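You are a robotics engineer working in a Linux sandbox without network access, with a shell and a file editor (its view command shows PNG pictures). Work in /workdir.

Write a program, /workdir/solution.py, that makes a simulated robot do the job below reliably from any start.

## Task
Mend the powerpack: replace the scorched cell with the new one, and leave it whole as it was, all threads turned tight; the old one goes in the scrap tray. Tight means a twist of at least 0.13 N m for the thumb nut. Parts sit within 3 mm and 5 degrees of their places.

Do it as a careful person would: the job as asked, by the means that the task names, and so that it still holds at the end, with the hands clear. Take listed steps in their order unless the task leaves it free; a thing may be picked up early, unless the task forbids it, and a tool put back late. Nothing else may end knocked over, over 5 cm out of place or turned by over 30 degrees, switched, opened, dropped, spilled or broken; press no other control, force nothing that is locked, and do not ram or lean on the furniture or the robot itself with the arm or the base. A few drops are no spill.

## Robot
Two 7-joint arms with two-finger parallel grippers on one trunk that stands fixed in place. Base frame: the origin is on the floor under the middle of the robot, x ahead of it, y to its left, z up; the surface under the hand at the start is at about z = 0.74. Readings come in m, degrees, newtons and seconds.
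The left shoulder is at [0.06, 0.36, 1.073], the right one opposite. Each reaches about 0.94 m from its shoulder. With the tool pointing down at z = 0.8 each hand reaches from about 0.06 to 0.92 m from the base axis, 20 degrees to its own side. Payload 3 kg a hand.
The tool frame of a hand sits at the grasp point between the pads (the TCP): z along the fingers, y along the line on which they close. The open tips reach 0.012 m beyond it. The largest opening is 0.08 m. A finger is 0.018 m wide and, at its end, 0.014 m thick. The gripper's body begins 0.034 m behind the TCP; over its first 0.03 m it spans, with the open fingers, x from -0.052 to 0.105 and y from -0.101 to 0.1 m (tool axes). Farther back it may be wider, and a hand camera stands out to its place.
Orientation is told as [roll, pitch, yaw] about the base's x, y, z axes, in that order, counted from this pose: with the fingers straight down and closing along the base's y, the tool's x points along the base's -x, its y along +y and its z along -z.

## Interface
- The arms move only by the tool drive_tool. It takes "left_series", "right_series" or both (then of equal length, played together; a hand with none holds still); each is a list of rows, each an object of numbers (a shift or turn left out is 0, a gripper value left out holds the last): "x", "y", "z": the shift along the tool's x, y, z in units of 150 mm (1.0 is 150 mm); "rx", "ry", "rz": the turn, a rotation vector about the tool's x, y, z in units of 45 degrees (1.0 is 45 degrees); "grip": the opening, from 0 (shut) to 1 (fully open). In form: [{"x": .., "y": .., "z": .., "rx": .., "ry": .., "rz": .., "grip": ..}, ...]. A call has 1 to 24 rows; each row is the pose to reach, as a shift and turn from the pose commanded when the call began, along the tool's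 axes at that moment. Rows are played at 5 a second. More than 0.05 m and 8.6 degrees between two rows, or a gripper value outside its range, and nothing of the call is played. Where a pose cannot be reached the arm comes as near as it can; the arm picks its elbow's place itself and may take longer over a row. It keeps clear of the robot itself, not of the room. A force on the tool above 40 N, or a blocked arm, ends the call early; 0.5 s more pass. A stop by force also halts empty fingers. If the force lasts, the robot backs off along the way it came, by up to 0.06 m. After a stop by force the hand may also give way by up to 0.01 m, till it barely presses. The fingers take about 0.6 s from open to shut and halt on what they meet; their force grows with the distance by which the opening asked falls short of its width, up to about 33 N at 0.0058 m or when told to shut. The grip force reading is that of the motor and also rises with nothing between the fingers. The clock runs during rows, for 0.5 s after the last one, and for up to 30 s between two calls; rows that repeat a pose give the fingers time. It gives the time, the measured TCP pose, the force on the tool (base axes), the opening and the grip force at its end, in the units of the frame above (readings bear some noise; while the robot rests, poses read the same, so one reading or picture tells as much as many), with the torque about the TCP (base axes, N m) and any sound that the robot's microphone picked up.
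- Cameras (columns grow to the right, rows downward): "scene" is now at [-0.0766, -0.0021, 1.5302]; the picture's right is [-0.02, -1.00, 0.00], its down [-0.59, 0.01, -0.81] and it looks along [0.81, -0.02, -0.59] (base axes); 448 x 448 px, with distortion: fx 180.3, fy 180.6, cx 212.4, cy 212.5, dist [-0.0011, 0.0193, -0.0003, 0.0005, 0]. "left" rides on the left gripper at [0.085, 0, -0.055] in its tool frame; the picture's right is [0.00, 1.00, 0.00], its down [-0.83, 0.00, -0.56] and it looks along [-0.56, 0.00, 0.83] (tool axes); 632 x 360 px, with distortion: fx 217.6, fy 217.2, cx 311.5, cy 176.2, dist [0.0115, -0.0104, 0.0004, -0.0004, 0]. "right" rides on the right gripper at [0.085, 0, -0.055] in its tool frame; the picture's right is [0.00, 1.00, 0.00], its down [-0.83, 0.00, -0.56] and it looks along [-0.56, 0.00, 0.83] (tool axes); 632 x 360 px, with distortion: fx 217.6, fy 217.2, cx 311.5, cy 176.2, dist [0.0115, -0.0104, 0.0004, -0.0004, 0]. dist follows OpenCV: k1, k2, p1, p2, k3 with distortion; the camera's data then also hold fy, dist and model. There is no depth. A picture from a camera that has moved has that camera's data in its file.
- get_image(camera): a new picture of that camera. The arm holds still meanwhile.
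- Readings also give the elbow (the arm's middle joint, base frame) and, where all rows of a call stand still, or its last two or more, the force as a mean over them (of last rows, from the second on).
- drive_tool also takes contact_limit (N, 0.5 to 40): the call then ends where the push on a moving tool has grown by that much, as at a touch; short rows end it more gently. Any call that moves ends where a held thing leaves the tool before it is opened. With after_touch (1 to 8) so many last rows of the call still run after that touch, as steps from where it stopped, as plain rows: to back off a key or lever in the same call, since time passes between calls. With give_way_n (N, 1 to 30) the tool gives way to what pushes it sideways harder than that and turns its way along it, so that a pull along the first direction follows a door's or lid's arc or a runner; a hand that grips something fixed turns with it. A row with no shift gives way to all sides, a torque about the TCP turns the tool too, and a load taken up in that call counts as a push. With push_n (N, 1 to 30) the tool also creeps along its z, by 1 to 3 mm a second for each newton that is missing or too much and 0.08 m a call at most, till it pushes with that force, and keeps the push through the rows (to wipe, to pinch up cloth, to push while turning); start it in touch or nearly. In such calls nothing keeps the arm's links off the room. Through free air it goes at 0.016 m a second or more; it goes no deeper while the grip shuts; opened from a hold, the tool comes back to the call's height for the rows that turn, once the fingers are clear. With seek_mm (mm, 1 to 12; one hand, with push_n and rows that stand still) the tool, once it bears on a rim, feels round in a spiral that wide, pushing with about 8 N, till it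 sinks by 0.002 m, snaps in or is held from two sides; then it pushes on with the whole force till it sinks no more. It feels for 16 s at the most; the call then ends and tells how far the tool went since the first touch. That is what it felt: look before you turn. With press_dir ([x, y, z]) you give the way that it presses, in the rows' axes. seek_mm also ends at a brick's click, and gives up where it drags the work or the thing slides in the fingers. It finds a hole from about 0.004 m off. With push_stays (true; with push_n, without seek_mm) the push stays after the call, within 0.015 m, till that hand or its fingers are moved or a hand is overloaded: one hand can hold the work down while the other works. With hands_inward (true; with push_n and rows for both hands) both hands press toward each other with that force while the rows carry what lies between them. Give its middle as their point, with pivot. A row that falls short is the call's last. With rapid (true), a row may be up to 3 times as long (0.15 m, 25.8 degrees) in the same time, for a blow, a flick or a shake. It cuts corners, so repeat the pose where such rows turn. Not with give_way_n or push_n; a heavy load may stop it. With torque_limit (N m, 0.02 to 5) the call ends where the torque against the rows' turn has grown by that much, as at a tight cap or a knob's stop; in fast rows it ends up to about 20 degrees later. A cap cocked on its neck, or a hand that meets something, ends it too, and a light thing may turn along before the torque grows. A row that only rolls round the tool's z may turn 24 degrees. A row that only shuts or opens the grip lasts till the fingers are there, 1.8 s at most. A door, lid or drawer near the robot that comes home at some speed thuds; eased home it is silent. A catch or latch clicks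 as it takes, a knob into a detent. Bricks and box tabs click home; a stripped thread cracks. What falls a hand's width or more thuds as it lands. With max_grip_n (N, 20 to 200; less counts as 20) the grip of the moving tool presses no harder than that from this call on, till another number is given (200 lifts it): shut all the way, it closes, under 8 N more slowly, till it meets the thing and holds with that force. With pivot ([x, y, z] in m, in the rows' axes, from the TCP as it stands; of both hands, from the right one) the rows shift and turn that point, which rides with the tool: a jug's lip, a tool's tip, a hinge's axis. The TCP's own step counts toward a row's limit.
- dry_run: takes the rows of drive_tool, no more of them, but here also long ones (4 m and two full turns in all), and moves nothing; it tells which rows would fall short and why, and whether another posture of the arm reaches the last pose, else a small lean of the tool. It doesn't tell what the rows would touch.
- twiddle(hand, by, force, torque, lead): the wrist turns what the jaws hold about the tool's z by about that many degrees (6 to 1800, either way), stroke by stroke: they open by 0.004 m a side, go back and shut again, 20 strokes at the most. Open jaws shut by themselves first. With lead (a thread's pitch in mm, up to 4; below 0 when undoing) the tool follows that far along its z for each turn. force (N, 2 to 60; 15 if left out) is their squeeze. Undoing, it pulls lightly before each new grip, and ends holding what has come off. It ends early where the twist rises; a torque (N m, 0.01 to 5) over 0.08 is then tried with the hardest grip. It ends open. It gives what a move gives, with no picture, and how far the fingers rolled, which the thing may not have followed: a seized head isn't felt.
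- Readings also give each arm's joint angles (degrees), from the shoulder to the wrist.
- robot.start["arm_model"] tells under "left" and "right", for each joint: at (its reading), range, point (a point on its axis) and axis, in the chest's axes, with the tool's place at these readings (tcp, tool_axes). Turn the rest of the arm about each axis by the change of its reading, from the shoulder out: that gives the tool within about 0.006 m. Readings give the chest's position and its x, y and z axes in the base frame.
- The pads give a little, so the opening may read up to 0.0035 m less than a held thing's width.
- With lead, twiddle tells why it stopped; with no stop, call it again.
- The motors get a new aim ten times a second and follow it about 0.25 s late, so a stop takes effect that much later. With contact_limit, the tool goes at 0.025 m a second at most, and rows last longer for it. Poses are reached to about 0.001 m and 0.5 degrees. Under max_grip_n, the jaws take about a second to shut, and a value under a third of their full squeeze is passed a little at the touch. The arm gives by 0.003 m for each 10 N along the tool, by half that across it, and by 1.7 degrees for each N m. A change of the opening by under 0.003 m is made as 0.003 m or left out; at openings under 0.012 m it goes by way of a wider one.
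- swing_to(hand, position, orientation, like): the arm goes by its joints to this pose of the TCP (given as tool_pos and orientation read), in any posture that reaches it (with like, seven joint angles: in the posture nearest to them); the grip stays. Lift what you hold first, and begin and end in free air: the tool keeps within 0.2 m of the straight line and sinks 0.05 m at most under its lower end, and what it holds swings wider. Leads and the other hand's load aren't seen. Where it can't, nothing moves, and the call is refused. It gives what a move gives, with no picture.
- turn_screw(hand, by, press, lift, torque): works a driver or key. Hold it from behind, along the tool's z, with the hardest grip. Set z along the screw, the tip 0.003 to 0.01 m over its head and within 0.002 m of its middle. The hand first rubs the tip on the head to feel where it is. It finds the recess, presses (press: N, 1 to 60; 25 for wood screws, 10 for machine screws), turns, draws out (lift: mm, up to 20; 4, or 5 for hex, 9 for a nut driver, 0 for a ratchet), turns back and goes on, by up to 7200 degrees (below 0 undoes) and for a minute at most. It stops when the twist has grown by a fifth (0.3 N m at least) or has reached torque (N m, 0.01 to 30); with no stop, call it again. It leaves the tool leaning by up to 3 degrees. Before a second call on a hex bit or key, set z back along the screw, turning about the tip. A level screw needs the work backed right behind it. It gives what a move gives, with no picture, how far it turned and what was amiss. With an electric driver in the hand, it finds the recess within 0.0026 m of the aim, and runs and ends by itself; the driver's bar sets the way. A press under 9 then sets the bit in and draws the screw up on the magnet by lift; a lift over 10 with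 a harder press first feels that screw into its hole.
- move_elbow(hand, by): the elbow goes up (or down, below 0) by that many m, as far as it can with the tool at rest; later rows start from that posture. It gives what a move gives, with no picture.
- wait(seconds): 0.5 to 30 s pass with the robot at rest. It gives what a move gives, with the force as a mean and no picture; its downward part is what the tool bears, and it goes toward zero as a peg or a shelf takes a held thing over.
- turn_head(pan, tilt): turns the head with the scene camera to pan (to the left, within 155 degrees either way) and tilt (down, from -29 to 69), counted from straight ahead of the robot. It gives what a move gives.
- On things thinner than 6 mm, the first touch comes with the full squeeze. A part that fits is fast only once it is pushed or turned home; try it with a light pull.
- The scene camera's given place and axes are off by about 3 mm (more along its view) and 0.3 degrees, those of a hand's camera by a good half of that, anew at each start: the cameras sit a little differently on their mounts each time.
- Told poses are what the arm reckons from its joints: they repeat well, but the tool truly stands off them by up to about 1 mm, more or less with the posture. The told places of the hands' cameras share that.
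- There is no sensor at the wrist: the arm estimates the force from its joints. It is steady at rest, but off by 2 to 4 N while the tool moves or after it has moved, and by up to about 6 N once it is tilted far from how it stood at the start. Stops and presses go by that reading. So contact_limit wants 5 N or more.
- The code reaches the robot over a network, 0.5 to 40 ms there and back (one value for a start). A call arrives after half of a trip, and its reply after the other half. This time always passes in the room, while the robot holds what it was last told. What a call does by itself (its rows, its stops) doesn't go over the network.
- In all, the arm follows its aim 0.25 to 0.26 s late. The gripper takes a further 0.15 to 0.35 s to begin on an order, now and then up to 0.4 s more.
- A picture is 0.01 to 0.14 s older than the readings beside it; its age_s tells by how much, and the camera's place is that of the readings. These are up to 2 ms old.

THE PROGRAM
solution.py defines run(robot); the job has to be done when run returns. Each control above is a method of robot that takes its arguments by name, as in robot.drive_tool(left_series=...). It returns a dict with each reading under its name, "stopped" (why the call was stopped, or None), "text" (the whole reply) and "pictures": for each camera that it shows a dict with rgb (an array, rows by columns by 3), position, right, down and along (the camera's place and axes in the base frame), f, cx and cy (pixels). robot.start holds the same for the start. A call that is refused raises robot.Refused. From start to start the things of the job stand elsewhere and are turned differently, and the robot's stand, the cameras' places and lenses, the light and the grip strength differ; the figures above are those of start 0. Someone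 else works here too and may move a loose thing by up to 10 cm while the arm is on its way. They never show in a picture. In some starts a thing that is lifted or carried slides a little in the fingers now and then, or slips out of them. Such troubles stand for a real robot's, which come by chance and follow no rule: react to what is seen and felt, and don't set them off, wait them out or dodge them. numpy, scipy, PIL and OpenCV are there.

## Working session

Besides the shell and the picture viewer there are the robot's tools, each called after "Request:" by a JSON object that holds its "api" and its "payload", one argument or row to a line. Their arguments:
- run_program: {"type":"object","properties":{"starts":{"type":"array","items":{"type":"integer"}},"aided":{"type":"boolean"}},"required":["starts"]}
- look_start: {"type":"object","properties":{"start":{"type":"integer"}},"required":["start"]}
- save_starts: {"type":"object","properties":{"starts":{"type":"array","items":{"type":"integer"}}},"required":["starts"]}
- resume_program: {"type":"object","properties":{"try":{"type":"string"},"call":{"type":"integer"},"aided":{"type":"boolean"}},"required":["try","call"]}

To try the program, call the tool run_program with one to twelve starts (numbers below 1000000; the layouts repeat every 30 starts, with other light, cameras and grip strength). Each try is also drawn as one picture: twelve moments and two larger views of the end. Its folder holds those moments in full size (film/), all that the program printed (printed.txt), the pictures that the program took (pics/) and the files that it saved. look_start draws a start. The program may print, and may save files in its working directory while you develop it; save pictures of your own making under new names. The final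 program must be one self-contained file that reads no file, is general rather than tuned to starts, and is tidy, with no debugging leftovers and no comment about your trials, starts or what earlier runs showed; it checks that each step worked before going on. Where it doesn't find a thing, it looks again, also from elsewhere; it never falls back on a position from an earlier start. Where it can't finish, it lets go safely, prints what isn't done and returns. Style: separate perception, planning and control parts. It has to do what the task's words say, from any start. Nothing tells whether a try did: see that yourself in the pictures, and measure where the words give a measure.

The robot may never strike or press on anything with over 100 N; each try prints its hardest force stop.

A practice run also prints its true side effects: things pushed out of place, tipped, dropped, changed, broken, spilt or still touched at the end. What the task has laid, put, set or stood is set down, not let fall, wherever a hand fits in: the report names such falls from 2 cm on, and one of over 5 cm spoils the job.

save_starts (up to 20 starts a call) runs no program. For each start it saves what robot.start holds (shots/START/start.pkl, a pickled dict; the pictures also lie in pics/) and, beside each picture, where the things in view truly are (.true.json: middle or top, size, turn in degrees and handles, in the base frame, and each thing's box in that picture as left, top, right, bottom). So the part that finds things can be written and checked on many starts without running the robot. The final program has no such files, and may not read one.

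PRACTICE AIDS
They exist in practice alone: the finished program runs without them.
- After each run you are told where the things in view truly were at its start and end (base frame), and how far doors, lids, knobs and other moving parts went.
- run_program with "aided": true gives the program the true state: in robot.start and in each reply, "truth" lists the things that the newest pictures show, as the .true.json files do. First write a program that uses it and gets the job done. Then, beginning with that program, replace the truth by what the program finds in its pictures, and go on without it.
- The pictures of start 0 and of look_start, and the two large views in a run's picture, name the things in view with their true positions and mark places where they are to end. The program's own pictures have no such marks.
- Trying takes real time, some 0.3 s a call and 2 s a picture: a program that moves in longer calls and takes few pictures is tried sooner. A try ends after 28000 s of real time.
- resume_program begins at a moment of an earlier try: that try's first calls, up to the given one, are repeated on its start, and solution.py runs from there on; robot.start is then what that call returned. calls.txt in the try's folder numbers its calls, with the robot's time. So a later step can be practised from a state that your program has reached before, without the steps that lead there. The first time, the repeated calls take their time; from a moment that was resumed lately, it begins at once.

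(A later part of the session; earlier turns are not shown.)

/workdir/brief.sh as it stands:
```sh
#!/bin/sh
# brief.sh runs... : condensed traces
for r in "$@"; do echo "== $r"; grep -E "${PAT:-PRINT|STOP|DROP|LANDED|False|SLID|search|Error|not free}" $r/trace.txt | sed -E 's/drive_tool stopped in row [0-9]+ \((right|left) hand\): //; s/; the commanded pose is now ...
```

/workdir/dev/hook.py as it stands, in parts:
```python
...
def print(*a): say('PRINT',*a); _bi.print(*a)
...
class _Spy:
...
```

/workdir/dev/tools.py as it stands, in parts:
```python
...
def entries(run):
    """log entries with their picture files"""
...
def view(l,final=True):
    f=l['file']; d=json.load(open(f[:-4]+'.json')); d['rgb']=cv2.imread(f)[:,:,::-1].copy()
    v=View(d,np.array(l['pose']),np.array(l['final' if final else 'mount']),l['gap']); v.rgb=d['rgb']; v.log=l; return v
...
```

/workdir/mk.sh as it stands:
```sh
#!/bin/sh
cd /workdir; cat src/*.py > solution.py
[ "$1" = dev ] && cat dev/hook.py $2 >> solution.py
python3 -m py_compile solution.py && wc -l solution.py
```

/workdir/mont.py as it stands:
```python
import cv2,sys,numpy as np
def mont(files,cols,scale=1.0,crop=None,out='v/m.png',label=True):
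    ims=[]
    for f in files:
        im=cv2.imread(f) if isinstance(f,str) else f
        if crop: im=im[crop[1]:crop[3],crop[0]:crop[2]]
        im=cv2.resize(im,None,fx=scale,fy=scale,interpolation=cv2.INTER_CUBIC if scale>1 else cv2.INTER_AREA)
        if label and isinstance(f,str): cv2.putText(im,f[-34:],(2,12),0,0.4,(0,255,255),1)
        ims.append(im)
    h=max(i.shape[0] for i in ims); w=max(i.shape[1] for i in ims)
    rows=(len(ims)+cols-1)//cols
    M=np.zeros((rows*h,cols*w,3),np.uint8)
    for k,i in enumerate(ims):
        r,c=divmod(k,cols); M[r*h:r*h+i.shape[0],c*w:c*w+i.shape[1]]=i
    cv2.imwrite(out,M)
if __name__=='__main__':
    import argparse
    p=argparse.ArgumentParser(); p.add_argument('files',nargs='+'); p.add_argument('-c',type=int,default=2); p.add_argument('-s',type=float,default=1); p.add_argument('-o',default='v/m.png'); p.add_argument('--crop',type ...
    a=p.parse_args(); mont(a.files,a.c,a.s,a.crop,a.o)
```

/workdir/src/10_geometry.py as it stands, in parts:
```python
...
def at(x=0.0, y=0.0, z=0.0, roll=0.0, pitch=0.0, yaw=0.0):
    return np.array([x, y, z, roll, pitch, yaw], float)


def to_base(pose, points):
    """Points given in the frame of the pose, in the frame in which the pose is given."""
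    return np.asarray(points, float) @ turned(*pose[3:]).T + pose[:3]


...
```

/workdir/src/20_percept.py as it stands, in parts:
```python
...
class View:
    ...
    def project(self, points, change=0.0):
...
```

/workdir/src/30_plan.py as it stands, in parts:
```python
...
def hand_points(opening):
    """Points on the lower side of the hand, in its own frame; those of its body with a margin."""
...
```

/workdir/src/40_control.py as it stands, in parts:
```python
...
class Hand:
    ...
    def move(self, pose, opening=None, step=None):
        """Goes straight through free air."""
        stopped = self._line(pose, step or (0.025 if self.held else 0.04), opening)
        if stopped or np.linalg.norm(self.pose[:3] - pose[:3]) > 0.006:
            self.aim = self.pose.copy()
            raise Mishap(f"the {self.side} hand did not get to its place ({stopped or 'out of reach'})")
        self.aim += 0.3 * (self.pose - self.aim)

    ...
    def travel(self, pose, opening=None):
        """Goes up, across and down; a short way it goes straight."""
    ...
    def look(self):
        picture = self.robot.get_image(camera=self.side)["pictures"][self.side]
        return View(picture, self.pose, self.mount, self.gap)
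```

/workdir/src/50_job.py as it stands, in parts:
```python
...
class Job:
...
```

Request:
{"api": "run_program", "payload": {
  "starts": [0,5,8,9],
  "aided": true
}}

```text
start 0: the program ran to its end; ended at 113 s after 72 calls; force stops 0; side effects: bp cell2 is still touched; bp lid is still touched; picture: runs/026_start0/film.png
truly, at the start (base frame, m): cell frame middle [0.613, -0.095, 0.81], turned -90.0 degrees; contact lid middle [0.613, -0.095, 0.822], turned -90.0 degrees; new cell middle [0.534, -0.098, 0.773], turned 146.0 degrees; thumb nut middle [0.613, -0.032, 0.836], turned -90.0 degrees; thumb nut middle [0.613, -0.158, 0.836], turned -90.0 degrees; scrap tray top [0.528, 0.032, 0.744], turned 3.0 degrees; grey keycap middle [0.696, 0.142, 0.745], turned -97.0 degrees; orange keycap middle [0.644, 0.142, 0.745], turned -90.0 degrees; orange keycap middle [0.696, 0.19, 0.745], turned -97.0 degrees; grey keycap middle [0.644, 0.19, 0.745], turned -90.0 degrees; cell stand middle [0.613, 0.055, 0.751], turned -90.0 degrees; teal keycap middle [0.696, 0.238, 0.745], turned -83.0 degrees; black knob middle [0.775, 0.205, 0.748], turned -90.0 degrees; teal keycap middle [0.644, 0.238, 0.745], turned -83.0 degrees; swab tube middle [0.52, -0.344, 0.785], turned -90.0 degrees; lens fluid bottle middle [0.53, -0.397, 0.774], turned -90.0 degrees
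truly, at the end (base frame, m): cell frame middle [0.613, -0.095, 0.81], turned -90.0 degrees; contact lid middle [0.613, -0.095, 0.822], turned -90.0 degrees; new cell middle [0.468, -0.115, 0.756], turned -47.0 degrees; thumb nut middle [0.613, -0.032, 0.837], turned -90.0 degrees; thumb nut middle [0.613, -0.158, 0.836], turned -90.0 degrees; scrap tray top [0.527, 0.036, 0.744], turned -1.0 degrees; powerpack base middle [0.613, -0.095, 0.79], turned -90.0 degrees; scrap tray middle [0.527, 0.036, 0.752], turned -1.0 degrees; cell stand middle [0.613, 0.055, 0.751], turned -90.0 degrees; swab tube middle [0.52, -0.344, 0.785], turned -90.0 degrees; red lens brush middle [0.43, -0.362, 0.788], turned -90.0 degrees; lens fluid bottle middle [0.53, -0.397, 0.774], turned -90.0 degrees; orange keycap middle [0.644, 0.142, 0.745], turned -90.0 degrees; air blower middle [0.435, -0.427, 0.798], turned -90.0 degrees; cleaning caddy middle [0.533, -0.422, 0.752], turned -90.0 degrees; grey keycap middle [0.696, 0.142, 0.745], turned -97.0 degrees
mishap something is in the way of the new cell
unfinished there is no free place for the new cell

start 5: the program ran to its end; ended at 135 s after 87 calls; force stops 0; side effects: none; picture: runs/026_start5/film.png
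truly, at the start (base frame, m): cell frame middle [0.563, 0.055, 0.81], turned -90.0 degrees; contact lid middle [0.563, 0.055, 0.822], turned -90.0 degrees; battery cell middle [0.563, 0.089, 0.781], turned -90.0 degrees; battery cell middle [0.563, 0.066, 0.781], turned -90.0 degrees; new cell middle [0.466, -0.009, 0.773], turned 30.0 degrees; battery cell middle [0.563, 0.021, 0.781], turned -90.0 degrees; thumb nut middle [0.563, 0.118, 0.836], turned -90.0 degrees; thumb nut middle [0.563, -0.008, 0.836], turned -90.0 degrees; scorched cell middle [0.563, 0.044, 0.781], turned -90.0 degrees; scrap tray top [0.597, -0.095, 0.744], turned 168.0 degrees; swab tube middle [0.47, -0.194, 0.785], turned -90.0 degrees; lens fluid bottle middle [0.48, -0.247, 0.774], turned -90.0 degrees; red lens brush middle [0.38, -0.212, 0.788], turned -90.0 degrees; putty pot middle [0.475, -0.317, 0.769], turned -90.0 degrees; cleaning caddy middle [0.483, -0.272, 0.752], turned -90.0 degrees; air blower middle [0.385, -0.277, 0.798], turned -90.0 degrees
truly, at the end (base frame, m): cell frame middle [0.563, 0.055, 0.81], turned -90.0 degrees; contact lid middle [0.563, 0.055, 0.822], turned -90.0 degrees; battery cell middle [0.563, 0.089, 0.781], turned -90.0 degrees; battery cell middle [0.563, 0.066, 0.781], turned -90.0 degrees; new cell middle [0.448, 0.069, 0.749], turned -7.0 degrees; battery cell middle [0.563, 0.021, 0.781], turned -90.0 degrees; thumb nut middle [0.563, 0.118, 0.836], turned -90.0 degrees; thumb nut middle [0.563, -0.008, 0.836], turned -90.0 degrees; scorched cell middle [0.563, 0.044, 0.781], turned -90.0 degrees; scrap tray top [0.597, -0.095, 0.744], turned 168.0 degrees; cell stand middle [0.563, 0.205, 0.751], turned -90.0 degrees; powerpack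 base middle [0.563, 0.055, 0.79], turned -90.0 degrees; orange keycap middle [0.594, 0.292, 0.745], turned -90.0 degrees; grey keycap middle [0.594, 0.34, 0.745], turned -90.0 degrees; grey keycap middle [0.646, 0.292, 0.745], turned -97.0 degrees; teal keycap middle [0.594, 0.388, 0.745], turned -83.0 degrees
mishap the new cell has left the fingers
mishap the new cell has left the fingers
mishap the new cell has left the fingers

start 8: the program ran to its end; ended at 236 s after 165 calls; force stops 0; side effects: none; picture: runs/026_start8/film.png
truly, at the start (base frame, m): contact lid middle [0.563, 0.055, 0.822], turned -90.0 degrees; battery cell middle [0.563, 0.089, 0.781], turned -90.0 degrees; battery cell middle [0.563, 0.066, 0.781], turned -90.0 degrees; new cell middle [0.62, 0.14, 0.773], turned -51.0 degrees; battery cell middle [0.563, 0.021, 0.781], turned -90.0 degrees; thumb nut middle [0.563, 0.118, 0.836], turned -90.0 degrees; thumb nut middle [0.563, -0.008, 0.836], turned -90.0 degrees; scorched cell middle [0.563, 0.044, 0.781], turned -90.0 degrees; scrap tray top [0.593, -0.102, 0.744], turned 178.0 degrees; swab tube middle [0.47, -0.194, 0.785], turned -90.0 degrees; scrap tray middle [0.593, -0.102, 0.752], turned 178.0 degrees; lens fluid bottle middle [0.48, -0.247, 0.774], turned -90.0 degrees; cleaning caddy middle [0.483, -0.272, 0.752], turned -90.0 degrees; powerpack base middle [0.563, 0.055, 0.79], turned -90.0 degrees; red lens brush middle [0.38, -0.212, 0.788], turned -90.0 degrees; cell stand middle [0.563, 0.205, 0.751], turned -90.0 degrees
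truly, at the end (base frame, m): cell frame middle [0.563, 0.055, 0.81], turned -90.0 degrees; contact lid middle [0.563, 0.055, 0.822], turned -90.0 degrees; battery cell middle [0.563, 0.089, 0.781], turned -90.0 degrees; battery cell middle [0.563, 0.066, 0.781], turned -90.0 degrees; new cell middle [0.443, 0.052, 0.773], turned 86.0 degrees; battery cell middle [0.563, 0.021, 0.781], turned -90.0 degrees; thumb nut middle [0.563, 0.118, 0.836], turned -90.0 degrees; thumb nut middle [0.563, -0.008, 0.836], turned -90.0 degrees; scorched cell middle [0.563, 0.044, 0.781], turned -90.0 degrees; scrap tray top [0.593, -0.102, 0.744], turned 178.0 degrees; powerpack base middle [0.563, 0.055, 0.79], turned -90.0 degrees; cell stand middle [0.563, 0.205, 0.751], turned -90.0 degrees; scrap tray middle [0.593, -0.102, 0.752], turned 178.0 degrees; swab tube middle [0.47, -0.194, 0.785], turned -90.0 degrees; red lens brush middle [0.38, -0.212, 0.788], turned -90.0 degrees; orange keycap middle [0.593, 0.292, 0.745], turned -90.0 degrees

start 9: the program ran to its end; ended at 112 s after 64 calls; force stops 0; side effects: none; picture: runs/026_start9/film.png
truly, at the start (base frame, m): cell frame middle [0.513, 0.005, 0.81], turned -90.0 degrees; contact lid middle [0.513, 0.005, 0.822], turned -90.0 degrees; new cell middle [0.6, 0.039, 0.773], turned -91.0 degrees; thumb nut middle [0.513, 0.068, 0.836], turned -90.0 degrees; thumb nut middle [0.513, -0.058, 0.836], turned -90.0 degrees; scrap tray top [0.611, -0.068, 0.744], turned -157.0 degrees; orange keycap middle [0.544, 0.242, 0.745], turned -90.0 degrees; grey keycap middle [0.543, 0.29, 0.745], turned -90.0 degrees; grey keycap middle [0.596, 0.242, 0.745], turned -97.0 degrees; swab tube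 middle [0.42, -0.244, 0.785], turned -90.0 degrees; orange keycap middle [0.596, 0.29, 0.745], turned -97.0 degrees; teal keycap middle [0.543, 0.338, 0.745], turned -83.0 degrees; cell stand middle [0.513, 0.155, 0.751], turned -90.0 degrees; teal keycap middle [0.596, 0.338, 0.745], turned -83.0 degrees; scrap tray middle [0.611, -0.068, 0.752], turned -157.0 degrees; black knob middle [0.675, 0.305, 0.748], turned -90.0 degrees
truly, at the end (base frame, m): cell frame middle [0.513, 0.005, 0.81], turned -90.0 degrees; contact lid middle [0.513, 0.005, 0.822], turned -90.0 degrees; new cell middle [0.581, 0.032, 0.749], turned -141.0 degrees; thumb nut middle [0.513, 0.068, 0.836], turned -90.0 degrees; thumb nut middle [0.513, -0.058, 0.836], turned -90.0 degrees; scrap tray top [0.611, -0.068, 0.744], turned -157.0 degrees; cell stand middle [0.513, 0.155, 0.751], turned -90.0 degrees; grey keycap middle [0.596, 0.242, 0.745], turned -97.0 degrees; orange keycap middle [0.544, 0.242, 0.745], turned -90.0 degrees; powerpack base middle [0.513, 0.005, 0.79], turned -90.0 degrees; orange keycap middle [0.596, 0.29, 0.745], turned -97.0 degrees; grey keycap middle [0.543, 0.29, 0.745], turned -90.0 degrees; black knob middle [0.675, 0.305, 0.748], turned -90.0 degrees; teal keycap middle [0.596, 0.338, 0.745], turned -83.0 degrees; teal keycap middle [0.543, 0.338, 0.745], turned -83.0 degrees; scrap tray middle [0.611, -0.068, 0.752], turned -157.0 degrees
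mishap the new cell has left the fingers
mishap the right hand cannot get at the new cell
mishap the right hand cannot get at the new cell
```

```bash
cd /workdir; PAT="PRINT|STOP|LANDED|False|SLID|take|set_down" N=16 ./brief.sh runs/026_*
```

```text
== runs/026_start0
 61.2 #39 take r 0.0173 [0.1 -0 -62.8 | -0 -0.1 0] hand 0 90
 70.6 LANDED [([0.486, -0.044, 0.749], 90, 105)]
 94.6 #60 take r 0.0173 [24.7 -0 11.5 | 180 -50.3 180] hand 40 220
 104.2 #65 set_down [492 -92 748.8 | 0 -90 45]
 108.2 #68 hold SLID [24.7 -0.1 23.3 | 180 -50.3 180] centre [ 474.1 -109.8 797.8] true [0.473, -0.11, 0.789] yaw -46 tilt 90
 112.9 PRINT mishap something is in the way of the new cell
 112.9 PRINT unfinished there is no free place for the new cell
== runs/026_start5
 63.1 #39 take r 0.0173 [0.3 0 -63.3 | 0 -0 -0] hand 0 60
 66.5 #41 STOP the held thing left the tool[0.4649, -0.0104, 0.9531] [-0.6, 0.1, -1] 0
 67.6 PRINT mishap the new cell has left the fingers
 89 #57 take r 0.0172 [46.1 -0 -23.9 | 0 -70 0] hand -20 70
 94.1 #60 STOP the held thing left the tool[0.3755, 0.0365, 0.9221] [1.3, -0.7, -1.1] 0
 95.3 PRINT mishap the new cell has left the fingers
 121.7 #77 take r 0.0169 [-32.2 -0 -4.7 | 0 -89.8 180] hand 0 86
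 124.3 #79 STOP the held thing left the tool[0.4185, 0.095, 0.8479] [-0.9, 0.1, -1] 0
 125.4 PRINT mishap the new cell has left the fingers
== runs/026_start8
 65.9 #39 take r 0.0167 [20.5 0 -61.6 | 0 -20 0] hand 20 -45
 71.9 #43 set_down [444 52 740 | 0 0 0]
 98.9 #63 take r 0.0173 [0.8 0 -63.2 | -0 -0.2 0] hand 0 90
 108.1 LANDED [([0.397, 0.13, 0.749], 90, 59)]
 124.7 #82 take r 0.0167 [32.4 0 -3.9 | -180 -89.9 180] hand 0 -31
 130.9 #86 set_down [444 52 748.8 | 0 -90 45]
 160.5 #110 take r 0.0171 [46.6 0 -24 | 0 -70.3 -0] hand -20 45
 166.3 #114 set_down [432 52 740 | 0 0 90]
 192.5 #134 take r 0.0173 [-0.6 0 -62.6 | 0 -0 0] hand 0 90
 201.7 LANDED [([0.462, 0.03, 0.773], 0, 101)]
 217.1 #151 take r 0.0173 [-0.2 0 -62.8 | 0 -0.1 0] hand 0 105
 222.1 #155 set_down [444 52 740 | 0 0 90]
== runs/026_start9
 60.3 #37 take r 0.0173 [0.1 -0 -63.3 | -0 0.1 0] hand -0 105
 65 #40 STOP the held thing left the tool[0.5121, 0.09, 0.9517] [0, 1.3, -0.9] 0
 66.1 PRINT mishap the new cell has left the fingers
 79 PRINT mishap the right hand cannot get at the new cell
 95.5 PRINT mishap the right hand cannot get at the new cell
```

```bash
cd /workdir; ls runs/026_start0/film | head -20; python3 -c "
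import cv2,glob
from mont import mont
fs=sorted(glob.glob('runs/026_start0/film/*')); print(cv2.imread(fs[-1]).shape)
g=sorted(glob.glob('runs/026_start8/film/*'))
mont([fs[-1],fs[-2],g[6],g[8]],2,1,out='v/a.png')"
```

```text
00_0s.png
01_12s.png
02_26s.png
03_42s.png
04_48s.png
05_60s.png
06_66s.png
07_79s.png
08_87s.png
09_98s.png
10_104s.png
11_113s.png
(400, 640, 3)
```

View /workdir/v/a.png

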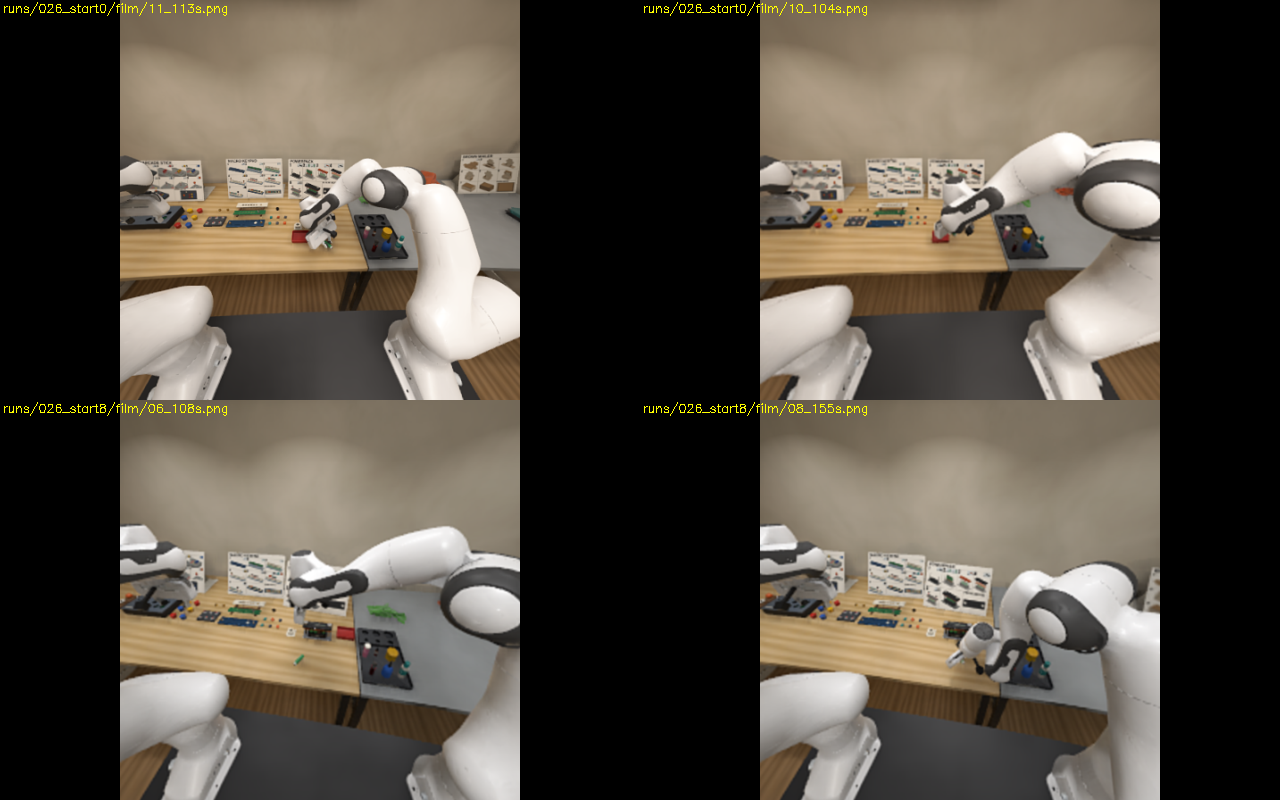

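```bash
cd /workdir; cat > dev/x_photo.py <<'E'
def run(robot):
    job=Job(_Spy(robot)); R,Lh=job.right,job.left
    Lh.travel(at(0.52,0.27,1.10,0,0,-90)); Lh.move(at(0.52,0.20,1.00,0,-50,-90))
    P=[]
    for yaw in (0,90,180):
        R.travel(at(0.52,-0.08,0.98,yaw=yaw),0.04); Lh.look(); P.append(R.pose.tolist())
    R.move(at(0.52,-0.05,1.06,0,70,-90+0*1)) if 0 else None
    _json.dump(P,open('right.json','w'))
E
./mk.sh dev dev/x_photo.py
```

```text
1478 solution.py
```

Request:
{"api": "run_program", "payload": {
  "starts": [0],
  "aided": true
}}

```text
start 0: the program crashed; ended at 10 s after 6 calls; force stops 0; side effects: none; picture: runs/027_start0/film.png
truly, at the start (base frame, m): cell frame middle [0.613, -0.095, 0.81], turned -90.0 degrees; contact lid middle [0.613, -0.095, 0.822], turned -90.0 degrees; new cell middle [0.534, -0.098, 0.773], turned 146.0 degrees; thumb nut middle [0.613, -0.032, 0.836], turned -90.0 degrees; thumb nut middle [0.613, -0.158, 0.836], turned -90.0 degrees; scrap tray top [0.528, 0.032, 0.744], turned 3.0 degrees; grey keycap middle [0.696, 0.142, 0.745], turned -97.0 degrees; orange keycap middle [0.644, 0.142, 0.745], turned -90.0 degrees; orange keycap middle [0.696, 0.19, 0.745], turned -97.0 degrees; grey keycap middle [0.644, 0.19, 0.745], turned -90.0 degrees; cell stand middle [0.613, 0.055, 0.751], turned -90.0 degrees; teal keycap middle [0.696, 0.238, 0.745], turned -83.0 degrees; black knob middle [0.775, 0.205, 0.748], turned -90.0 degrees; teal keycap middle [0.644, 0.238, 0.745], turned -83.0 degrees; swab tube middle [0.52, -0.344, 0.785], turned -90.0 degrees; lens fluid bottle middle [0.53, -0.397, 0.774], turned -90.0 degrees
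truly, at the end (base frame, m): cell frame middle [0.613, -0.095, 0.81], turned -90.0 degrees; contact lid middle [0.613, -0.095, 0.822], turned -90.0 degrees; battery cell middle [0.613, -0.061, 0.781], turned -90.0 degrees; battery cell middle [0.613, -0.084, 0.781], turned -90.0 degrees; new cell middle [0.534, -0.098, 0.773], turned 146.0 degrees; battery cell middle [0.613, -0.129, 0.781], turned -90.0 degrees; thumb nut middle [0.613, -0.032, 0.836], turned -90.0 degrees; thumb nut middle [0.613, -0.158, 0.836], turned -90.0 degrees; scorched cell middle [0.613, -0.106, 0.781], turned -90.0 degrees; scrap tray top [0.528, 0.032, 0.744], turned 3.0 degrees; powerpack base middle [0.613, -0.095, 0.79], turned -90.0 degrees; scrap tray middle [0.528, 0.032, 0.752], turned 3.0 degrees; grey keycap middle [0.644, 0.19, 0.745], turned -90.0 degrees; cell stand middle [0.613, 0.055, 0.751], turned -90.0 degrees; teal keycap middle [0.644, 0.238, 0.745], turned -83.0 degrees; orange keycap middle [0.644, 0.142, 0.745], turned -90.0 degrees
Traceback (most recent call last):
  File "solution.py", line 1476, in run
    R.travel(at(0.52,-0.08,0.98,yaw=yaw),0.04); Lh.look(); P.append(R.pose.tolist())
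                                                ~~~~~~~^^
  File "solution.py", line 1437, in _look2
    _LOG.append(dict(n=r.n,side=self.side,pose=self.pose.tolist(),mount=self.mount.tolist(),gap=self.gap,truth=r.truth,t=_T[0],held=self.held and self.held.name,hold=None if self.hold is None else self.hold.tolist(),by=[x for x in (_sys._getframe(k).f_code.co_name for k in range(1,8)) if x!='g']))
                                                                                                                                                                                                                                       ^^^^^^^^^^^^^^^^^^^^^^^^^^^^^^^^^^^^^^^^^^^^^^^^^^^^^^
  File "solution.py", line 1437, in <genexpr>
    _LOG.append(dict(n=r.n,side=self.side,pose=self.pose.tolist(),mount=self.mount.tolist(),gap=self.gap,truth=r.truth,t=_T[0],held=self.held and self.held.name,hold=None if self.hold is None else self.hold.tolist(),by=[x for x in (_sys._getframe(k).f_code.co_name for k in range(1,8)) if x!='g']))
                                                                                                                                                                                                                                        ~~~~~~~~~~~~~~^^^
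ValueError: call stack is not deep enough
```

```bash
cd /workdir/dev; cat > ph.py <<'E'
from tools import *
P=json.load(open('/workdir/runs/027_start0/right.json')); ims=[]
for l,p in zip(entries('027_start0'),P):
    v=view(l); s=3; im=cv2.resize(v.rgb[:,:,::-1],None,fx=s,fy=s,interpolation=cv2.INTER_CUBIC)
    for q in v.project(to_base(np.array(p),hand_points(0.04))): cv2.circle(im,tuple(np.int32((q+0.5)*s).tolist()),2,(0,0,255),-1)
    ims.append(im[0:700,620:1280])
mont(ims,3,1,out='/workdir/v/a.png')
E
python3 ph.py
```

```text
Traceback (most recent call last):
  File "/workdir/dev/ph.py", line 2, in <module>
    P=json.load(open('/workdir/runs/027_start0/right.json')); ims=[]
                ~~~~^^^^^^^^^^^^^^^^^^^^^^^^^^^^^^^^^^^^^^^
FileNotFoundError: [Errno 2] No such file or directory: '/workdir/runs/027_start0/right.json'
```

View /workdir/v/a.png

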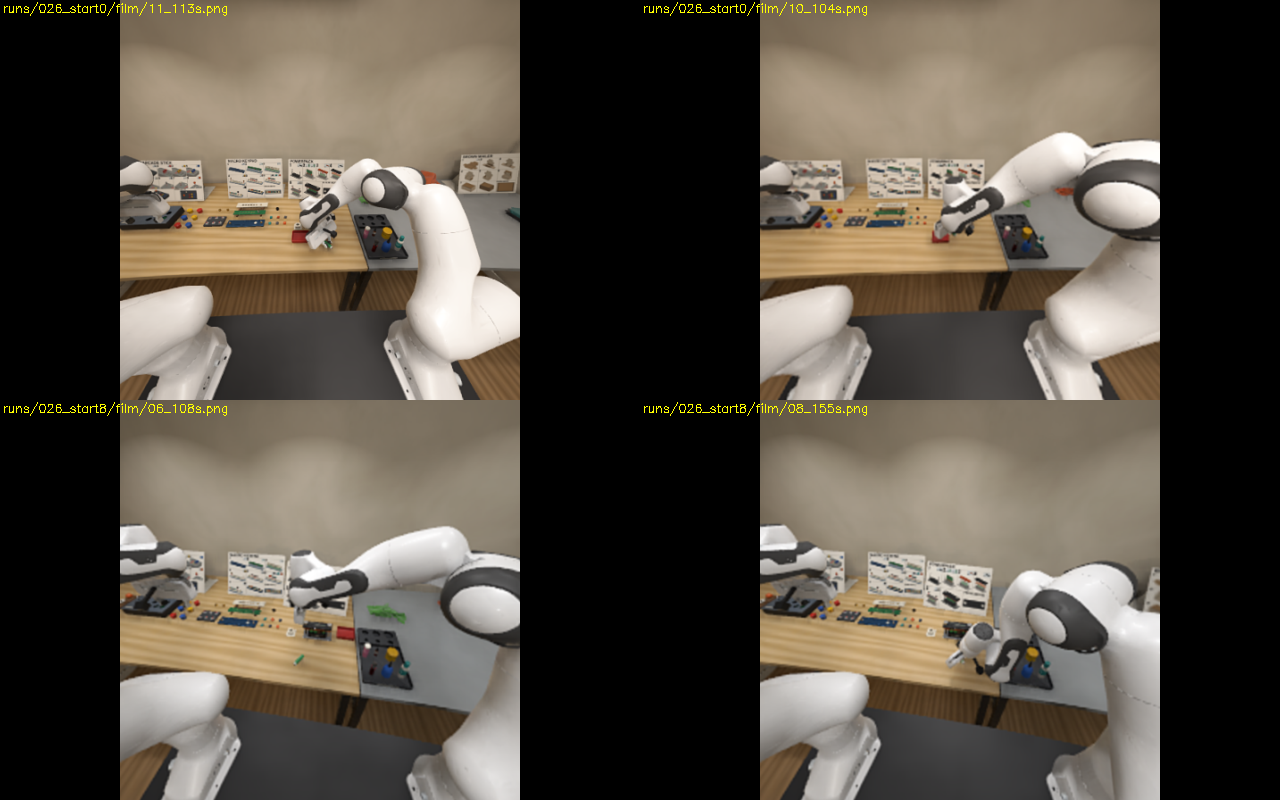

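```bash
cd /workdir && ls && wc -l src/*.py && cat mk.sh && cat src/00_head.py src/10_geometry.py
```

```text
__pycache__
brief.sh
dev
mk.sh
mont.py
old
pics
runs
shots
solution.py
src
start0
tab.py
v
   19 src/00_head.py
  317 src/10_geometry.py
  287 src/20_percept.py
  190 src/30_plan.py
  158 src/40_control.py
  436 src/50_job.py
 1407 total
#!/bin/sh
cd /workdir; cat src/*.py > solution.py
[ "$1" = dev ] && cat dev/hook.py $2 >> solution.py
python3 -m py_compile solution.py && wc -l solution.py
"""Replace the scorched cell of the powerpack and close the pack again.

Parts of this file:
  geometry    poses, and the sizes, shapes and colours of the things
  perception  finds the things in the pictures of the hand cameras
  planning    chooses free places and ways to hold the hand
  control     moves the arms and works the fingers
  the job     the steps in their order, each with its check
"""

import copy
from collections import Counter
from functools import partial

import cv2
import numpy as np
from scipy import ndimage
from scipy.spatial.transform import Rotation

# ======================================================================== geometry
# Lengths are in m and angles in degrees. A pose is [x, y, z, roll, pitch, yaw]. A thing's own frame
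# has its origin in the middle of its underside and x along its length. A hand's frame has its origin
# at the TCP, z from the fingertips toward the wrist, and the camera on the side of -x.

TABLE = 0.74
ENDS = (-1, 1)
STUD_X, STUD_TOP = 0.063, 0.099
SOCKET_X = (-0.0338, -0.0113, 0.0113, 0.0338)
SOCKET_FLOOR, HOLDER_TOP = 0.008, 0.030
CELL_RADIUS, CELL_NECK, CELL_TOP = 0.0088, 0.058, 0.065
FRAME_SEAT, FRAME_HEIGHT = 0.066, 0.009
LID_SEAT, LID_HEIGHT = 0.075, 0.015
NUT_SEAT, NUT_HEIGHT, NUT_RADIUS = 0.090, 0.013, 0.01025
TRAY_FLOOR = 0.004
THREAD_PITCH, THREAD_LENGTH = 0.0008, 0.005


def turned(roll, pitch, yaw):
    """The rotation by these angles about the x, y and z axes, in that order."""
    angles = np.radians([roll, pitch, yaw])
    (cr, cp, cy), (sr, sp, sy) = np.cos(angles), np.sin(angles)
    return np.array([[cy * cp, cy * sp * sr - sy * cr, cy * sp * cr + sy * sr],
                     [sy * cp, sy * sp * sr + cy * cr, sy * sp * cr - cy * sr],
                     [-sp, cp * sr, cp * cr]])


def nearest_turn(angle, wanted, period):
    """The angle, changed by whole periods so that it lies nearest to the wanted one."""
    return angle + period * np.round((wanted - angle) / period)


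def at(x=0.0, y=0.0, z=0.0, roll=0.0, pitch=0.0, yaw=0.0):
    return np.array([x, y, z, roll, pitch, yaw], float)


def to_base(pose, points):
    """Points given in the frame of the pose, in the frame in which the pose is given."""
    return np.asarray(points, float) @ turned(*pose[3:]).T + pose[:3]


def to_own(pose, points):
    return (np.asarray(points, float) - pose[:3]) @ turned(*pose[3:])


def pose_of(position, axes):
    roll, pitch, yaw = np.degrees([np.arctan2(axes[2, 1], axes[2, 2]), np.arcsin(np.clip(-axes[2, 0], -1, 1)),
                                   np.arctan2(axes[1, 0], axes[0, 0])])
    return at(*position, roll, pitch, nearest_turn(yaw, 90, 360))


def compose(frame, pose):
    """A pose given in the frame, in the frame in which that is given."""
    return pose_of(to_base(frame, pose[:3]), turned(*frame[3:]) @ turned(*pose[3:]))


def relative(frame, pose):
    return pose_of(to_own(frame, pose[:3]), turned(*frame[3:]).T @ turned(*pose[3:]))


def apart(one, other):
    """The level distance of two poses or places."""
    return np.linalg.norm(np.asarray(one)[..., :2] - np.asarray(other)[..., :2], axis=-1)


def unit(vectors):
    return vectors / np.maximum(np.linalg.norm(vectors, axis=-1, keepdims=True), 1e-12)


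def lattice(xs, ys, zs):
    return np.stack(np.meshgrid(xs, ys, zs, indexing="ij"), axis=-1).reshape(-1, 3)


def ring(radius, z, x=0.0, count=12):
    angle = np.linspace(0, 2 * np.pi, count, endpoint=False)
    return np.stack([x + radius * np.cos(angle), radius * np.sin(angle), np.full(count, z)], axis=1)


def border(length, width, z, count=28):
    """Points all round a level rectangle."""
    steps = np.linspace(0, 2 * (length + width), count, endpoint=False)
    corners = np.cumsum([0, length, width, length, width])
    x, y = np.interp(steps, corners, [-1, 1, 1, -1, -1]), np.interp(steps, corners, [-1, -1, 1, 1, -1])
    return np.stack([x * length / 2, y * width / 2, np.full(count, z)], axis=1)


class Solid:
    """A part of a thing. Its `trait` is what it has more of than its surroundings in a picture
    (None: it only hides others); `rim` uses the edge of its top instead of its silhouette."""

    SPACING = 0.002

    def __init__(self, x, low, high, trait, rim):
        self.x, self.low, self.high, self.trait, self.rim = x, low, high, trait, rim

    @staticmethod
    def _span(start, ray, low, high):
        ray = np.where(np.abs(ray) < 1e-9, 1e-9, ray)
        a, b = (low - start) / ray, (high - start) / ray
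        return np.minimum(a, b), np.maximum(a, b)

    def hides(self, eye, points, margin):
        """Which points lie behind this solid, grown by the margin."""
        ray = points - eye
        enter, leave = self._span(eye[2], ray[:, 2], self.low - margin, self.high + margin)
        side_enter, side_leave = self._side_span(eye[:2] - (self.x, 0.0), ray[:, :2], margin)
        enter, leave = np.maximum(enter, side_enter), np.minimum(leave, side_leave)
        return (enter < leave) & (leave > 0) & (enter < 1 - 2 * abs(margin) / np.linalg.norm(ray, axis=1))


class Box(Solid):
    def __init__(self, length, width, low, high, trait, rim=False, rounding=0.0):
        super().__init__(0.0, low, high, trait, rim)
        self.half = np.array([length, width, high - low]) / 2
        self.rounding = rounding
        self.hull = lattice([-length / 2, length / 2], [-width / 2, width / 2], [low, high])

    def _side_span(self, start, ray, margin):
        enter, leave = self._span(start, ray, -self.half[:2] - margin, self.half[:2] + margin)
        return enter.max(axis=1), leave.min(axis=1)

    def outline(self, eye):
        """Points of the outline as seen from the eye, its direction there and the way outward."""
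        middle, core, axes = np.array([0.0, 0.0, (self.low + self.high) / 2]), self.half - self.rounding, np.eye(3)
        strokes = []
        for along, a, b in ((0, 1, 2), (1, 0, 2), (2, 0, 1)):
            steps = np.arange(-core[along] + self.SPACING, core[along] - self.SPACING / 2, self.SPACING)
            for sign_a, sign_b in ((1, 1), (1, -1), (-1, 1), (-1, -1)):
                face_a, face_b = sign_a * axes[a], sign_b * axes[b]
                corner = middle + core * (face_a + face_b)
                if self.rim:
                    wanted, outward = b == 2 and sign_b > 0, face_a
                else:
                    wanted, outward = (face_a @ (eye - corner)) * (face_b @ (eye - corner)) < 0, face_a + face_b
                if wanted and len(steps):
                    points = corner + steps[:, None] * axes[along]
                    normal = unit(np.cross(axes[along], eye - points))
                    normal *= np.sign(normal @ outward)[:, None]
                    strokes.append((points + self.rounding * normal, np.tile(axes[along], (len(steps), 1)), normal))
        return [np.concatenate(column) for column in zip(*strokes)]


class Drum(Solid):
    def __init__(self, x, radius, low, high, trait, rim=False):
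        super().__init__(x, low, high, trait, rim)
        self.radius = radius
        self.hull = np.concatenate([ring(radius, low, x), ring(radius, high, x)])

    def _side_span(self, start, ray, margin):
        a, b = np.maximum((ray ** 2).sum(axis=1), 1e-12), ray @ start
        root = np.sqrt(np.maximum(b * b - a * (start @ start - (self.radius + margin) ** 2), 0.0))
        return (-b - root) / a, (-b + root) / a

    def outline(self, eye):
        """Points of the outline as seen from the eye, its direction there and the way outward."""
        axis, up = np.array([self.x, 0.0, 0.0]), np.array([0.0, 0.0, 1.0])
        angle = np.linspace(0, 2 * np.pi, max(12, int(8 * self.radius / self.SPACING)), endpoint=False)
        spoke = np.stack([np.cos(angle), np.sin(angle), 0 * angle], axis=1)
        facing = spoke @ (eye - axis) > self.radius
        strokes = []
        for height, end_seen in ((self.high, eye[2] > self.high), (self.low, eye[2] < self.low)):
            wanted = np.full(len(angle), height == self.high) if self.rim else facing != end_seen
            strokes.append((axis + self.radius * spoke[wanted] + height * up, np.cross(up, spoke[wanted]), spoke[wanted]))
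        distance = np.linalg.norm((eye - axis)[:2])
        if not self.rim and distance > self.radius:
            heights = np.arange(self.low + self.SPACING, self.high - self.SPACING / 2, self.SPACING)
            for sign in (-1, 1):
                side = np.arctan2(eye[1], eye[0] - self.x) + sign * np.arccos(self.radius / distance)
                normal = np.tile([np.cos(side), np.sin(side), 0.0], (len(heights), 1))
                strokes.append((axis + self.radius * normal + heights[:, None] * up, np.tile(up, (len(heights), 1)), normal))
        return [np.concatenate(column) for column in zip(*strokes)]


def nut_shape(x=0.0, low=0.0, trait="grey"):
    top = low + NUT_HEIGHT
    return [Drum(x, NUT_RADIUS, low, top, trait, rim=True), Drum(x, 0.0024, top, top, "dark", rim=True)]


def cell_shape(x=0.0, low=0.0, scorched=False, trait="grey"):
    return [Drum(x, CELL_RADIUS, low + 0.001, low + CELL_NECK, "dark" if scorched else "green"),
            Drum(x, CELL_RADIUS, low + CELL_NECK, low + CELL_TOP, "dark" if scorched else trait, rim=scorched)]


def frame_shape(low=0.0):
    return [Box(0.146, 0.034, low, low + FRAME_HEIGHT, "red")]


def lid_shape(low=0.0):
    return [Box(0.1563, 0.044, low - 0.001, low + LID_HEIGHT, "dark", rounding=0.0019)]


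def end_marks(colour, least, length, width, z):
    """Marks just inside both ends of a level rectangle."""
    return [(colour, least, lattice(end * (length / 2 - np.array([0.004, 0.008])), np.linspace(-0.4, 0.4, 5) * width, [z]))
            for end in ENDS]


class Thing:
    """A thing of the job. Its pose is where it was last seen on the table; None while it is in a hand
    or on the pack. It is `lost` as long as it has to be looked for.

    period    the turn after which it has the same outline; 0 if it is round
    rests     (height of its origin, pitch) for each way in which it may lie on the table
    shape     its solids
    marks     (colour, least share, points): what a picture has to show where it is
    width     its size between the fingers
    hold_at   the height of the TCP over its underside when it is held
    waist     the height over its underside at which it is held if it has fallen over
    headroom  the height to be kept free over it"""

    period, headroom, hold_at = 0, 0.0, 0.0135
    rests = ((TABLE, 0.0),)

    def __init__(self, name):
        self.name, self.pose, self.lost = name, None, False

    @property
    def hull(self):
        return np.concatenate([solid.hull for solid in self.shape])

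    def moved_to(self, pose):
        twin = copy.copy(self)
        twin.pose = pose
        return twin

    def states(self):
        """The thing in each state in which it may be met."""
        return [self]


class Nut(Thing):
    width = 2 * NUT_RADIUS
    shape = nut_shape()
    marks = (("pale", 0.6, ring(0.0068, NUT_HEIGHT)), ("no pale", 0.5, ring(0.018, 0.009)))


class Cell(Thing):
    width, hold_at, waist = 2 * CELL_RADIUS, 0.063, 0.05
    rests = ((TABLE, 0.0), (TABLE + CELL_RADIUS, -90.0))

    def __init__(self, name, scorched=False):
        super().__init__(name)
        self.shape = cell_shape(scorched=scorched)
        sleeve = np.concatenate([ring(0.005, z, count=4) for z in (0.006, 0.018, 0.03)])
        cap = lattice([0.003, 0.006], [-0.003, 0.0, 0.003], [0.0625])
        self.marks = (("brown" if scorched else "green", 0.35, sleeve), ("no ground" if scorched else "pale", 0.25, cap),
                      ("ground", 0.3, ring(0.018, 0.02)))


class Frame(Thing):
    period, width = 180, 0.034
    shape = frame_shape()
    marks = (("orange", 0.7, border(0.10, 0.026, FRAME_HEIGHT, 10)), *end_marks("orange", 0.5, 0.146, 0.034, FRAME_HEIGHT),
             ("no orange", 0.7, border(0.17, 0.06, FRAME_HEIGHT, 14)))


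class Lid(Thing):
    """Its lettering is on the side of its +x. The frame may cling to it and then lies under it."""

    period, width = 180, 0.044
    rests = ((TABLE, 0.0), (TABLE + FRAME_HEIGHT, 0.0))
    shape = lid_shape()
    marks = (("dark", 0.7, border(0.10, 0.034, LID_HEIGHT, 10)), *end_marks("dark", 0.6, 0.156, 0.044, LID_HEIGHT),
             ("wood", 0.4, border(0.18, 0.07, LID_HEIGHT, 14)))
    LETTERING = lattice(np.linspace(0.004, 0.036, 17), np.linspace(-0.011, 0.011, 12), [LID_HEIGHT])


class Tray(Thing):
    period, headroom = 180, 0.07
    shape = [Box(0.100, 0.075, 0.0, 0.025, "red", rounding=0.002)]
    marks = (("red", 0.5, border(0.05, 0.04, 0.015, 8)), ("red", 0.6, border(0.09, 0.065, 0.025)),
             ("no red", 0.5, border(0.116, 0.091, 0.025)))


class Pack(Thing):
    """The powerpack with what is on it: `cells` tells for each filled socket whether its cell is
    scorched, `nuts` for each end with a nut how high that stands above its seat."""

    period = 180

    def __init__(self, name):
        super().__init__(name)
        self.frame = self.lid = True
        self.cells, self.nuts = dict.fromkeys(range(len(SOCKET_X)), False), dict.fromkeys(ENDS, 0.0)

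    def states(self):
        """With the lid on top, with the frame on top, and open."""
        states = [copy.copy(self) for _ in range(3)]
        for state, (lid, frame) in zip(states, ((True, self.frame), (False, True), (False, False))):
            state.lid, state.frame, state.nuts = lid, frame, {}
        return states

    @property
    def shape(self):
        solids = [Box(0.154, 0.0546, 0.0, SOCKET_FLOOR, "pale", rim=True), Box(0.104, 0.030, SOCKET_FLOOR, HOLDER_TOP, "dark")]
        for end in ENDS:
            solids += [Drum(end * STUD_X, 0.0045, SOCKET_FLOOR, 0.045, None), Drum(end * STUD_X, 0.0025, 0.045, STUD_TOP, None)]
        for socket, scorched in self.cells.items():
            solids += cell_shape(SOCKET_X[socket], SOCKET_FLOOR, scorched, None if self.frame else "pale")
        for end, rise in self.nuts.items():
            solids += nut_shape(end * STUD_X, NUT_SEAT + rise, "pale")
        if self.lid:
            return solids + [Box(0.146, 0.034, FRAME_SEAT, LID_SEAT, None)] + lid_shape(LID_SEAT)
        return solids + (frame_shape(FRAME_SEAT) if self.frame else [])

    @property
    def marks(self):
        plate = end_marks("no ground", 0.6, 0.154, 0.054, SOCKET_FLOOR)
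        if self.lid:
            nuts = [("pale", 0.4, ring(0.0068, NUT_SEAT + NUT_HEIGHT + rise, end * STUD_X, 8)) for end, rise in self.nuts.items()]
            return [("dark", 0.7, border(0.08, 0.034, NUT_SEAT, 10)), *nuts, *end_marks("dark", 0.25, 0.156, 0.05, NUT_SEAT),
                    ("wood", 0.15, border(0.18, 0.07, NUT_SEAT, 14)), *plate]
        if self.frame:
            return [("orange", 0.6, border(0.10, 0.026, LID_SEAT, 10)), *end_marks("orange", 0.4, 0.146, 0.034, LID_SEAT), *plate]
        tops = [ring(0.006, SOCKET_FLOOR + CELL_TOP, SOCKET_X[socket], 6) for socket, scorched in self.cells.items() if not scorched]
        return [("no wood", 0.75, border(0.10, 0.04, SOCKET_FLOOR, 10)), ("pale", 0.4, np.concatenate(tops)), *plate]
```

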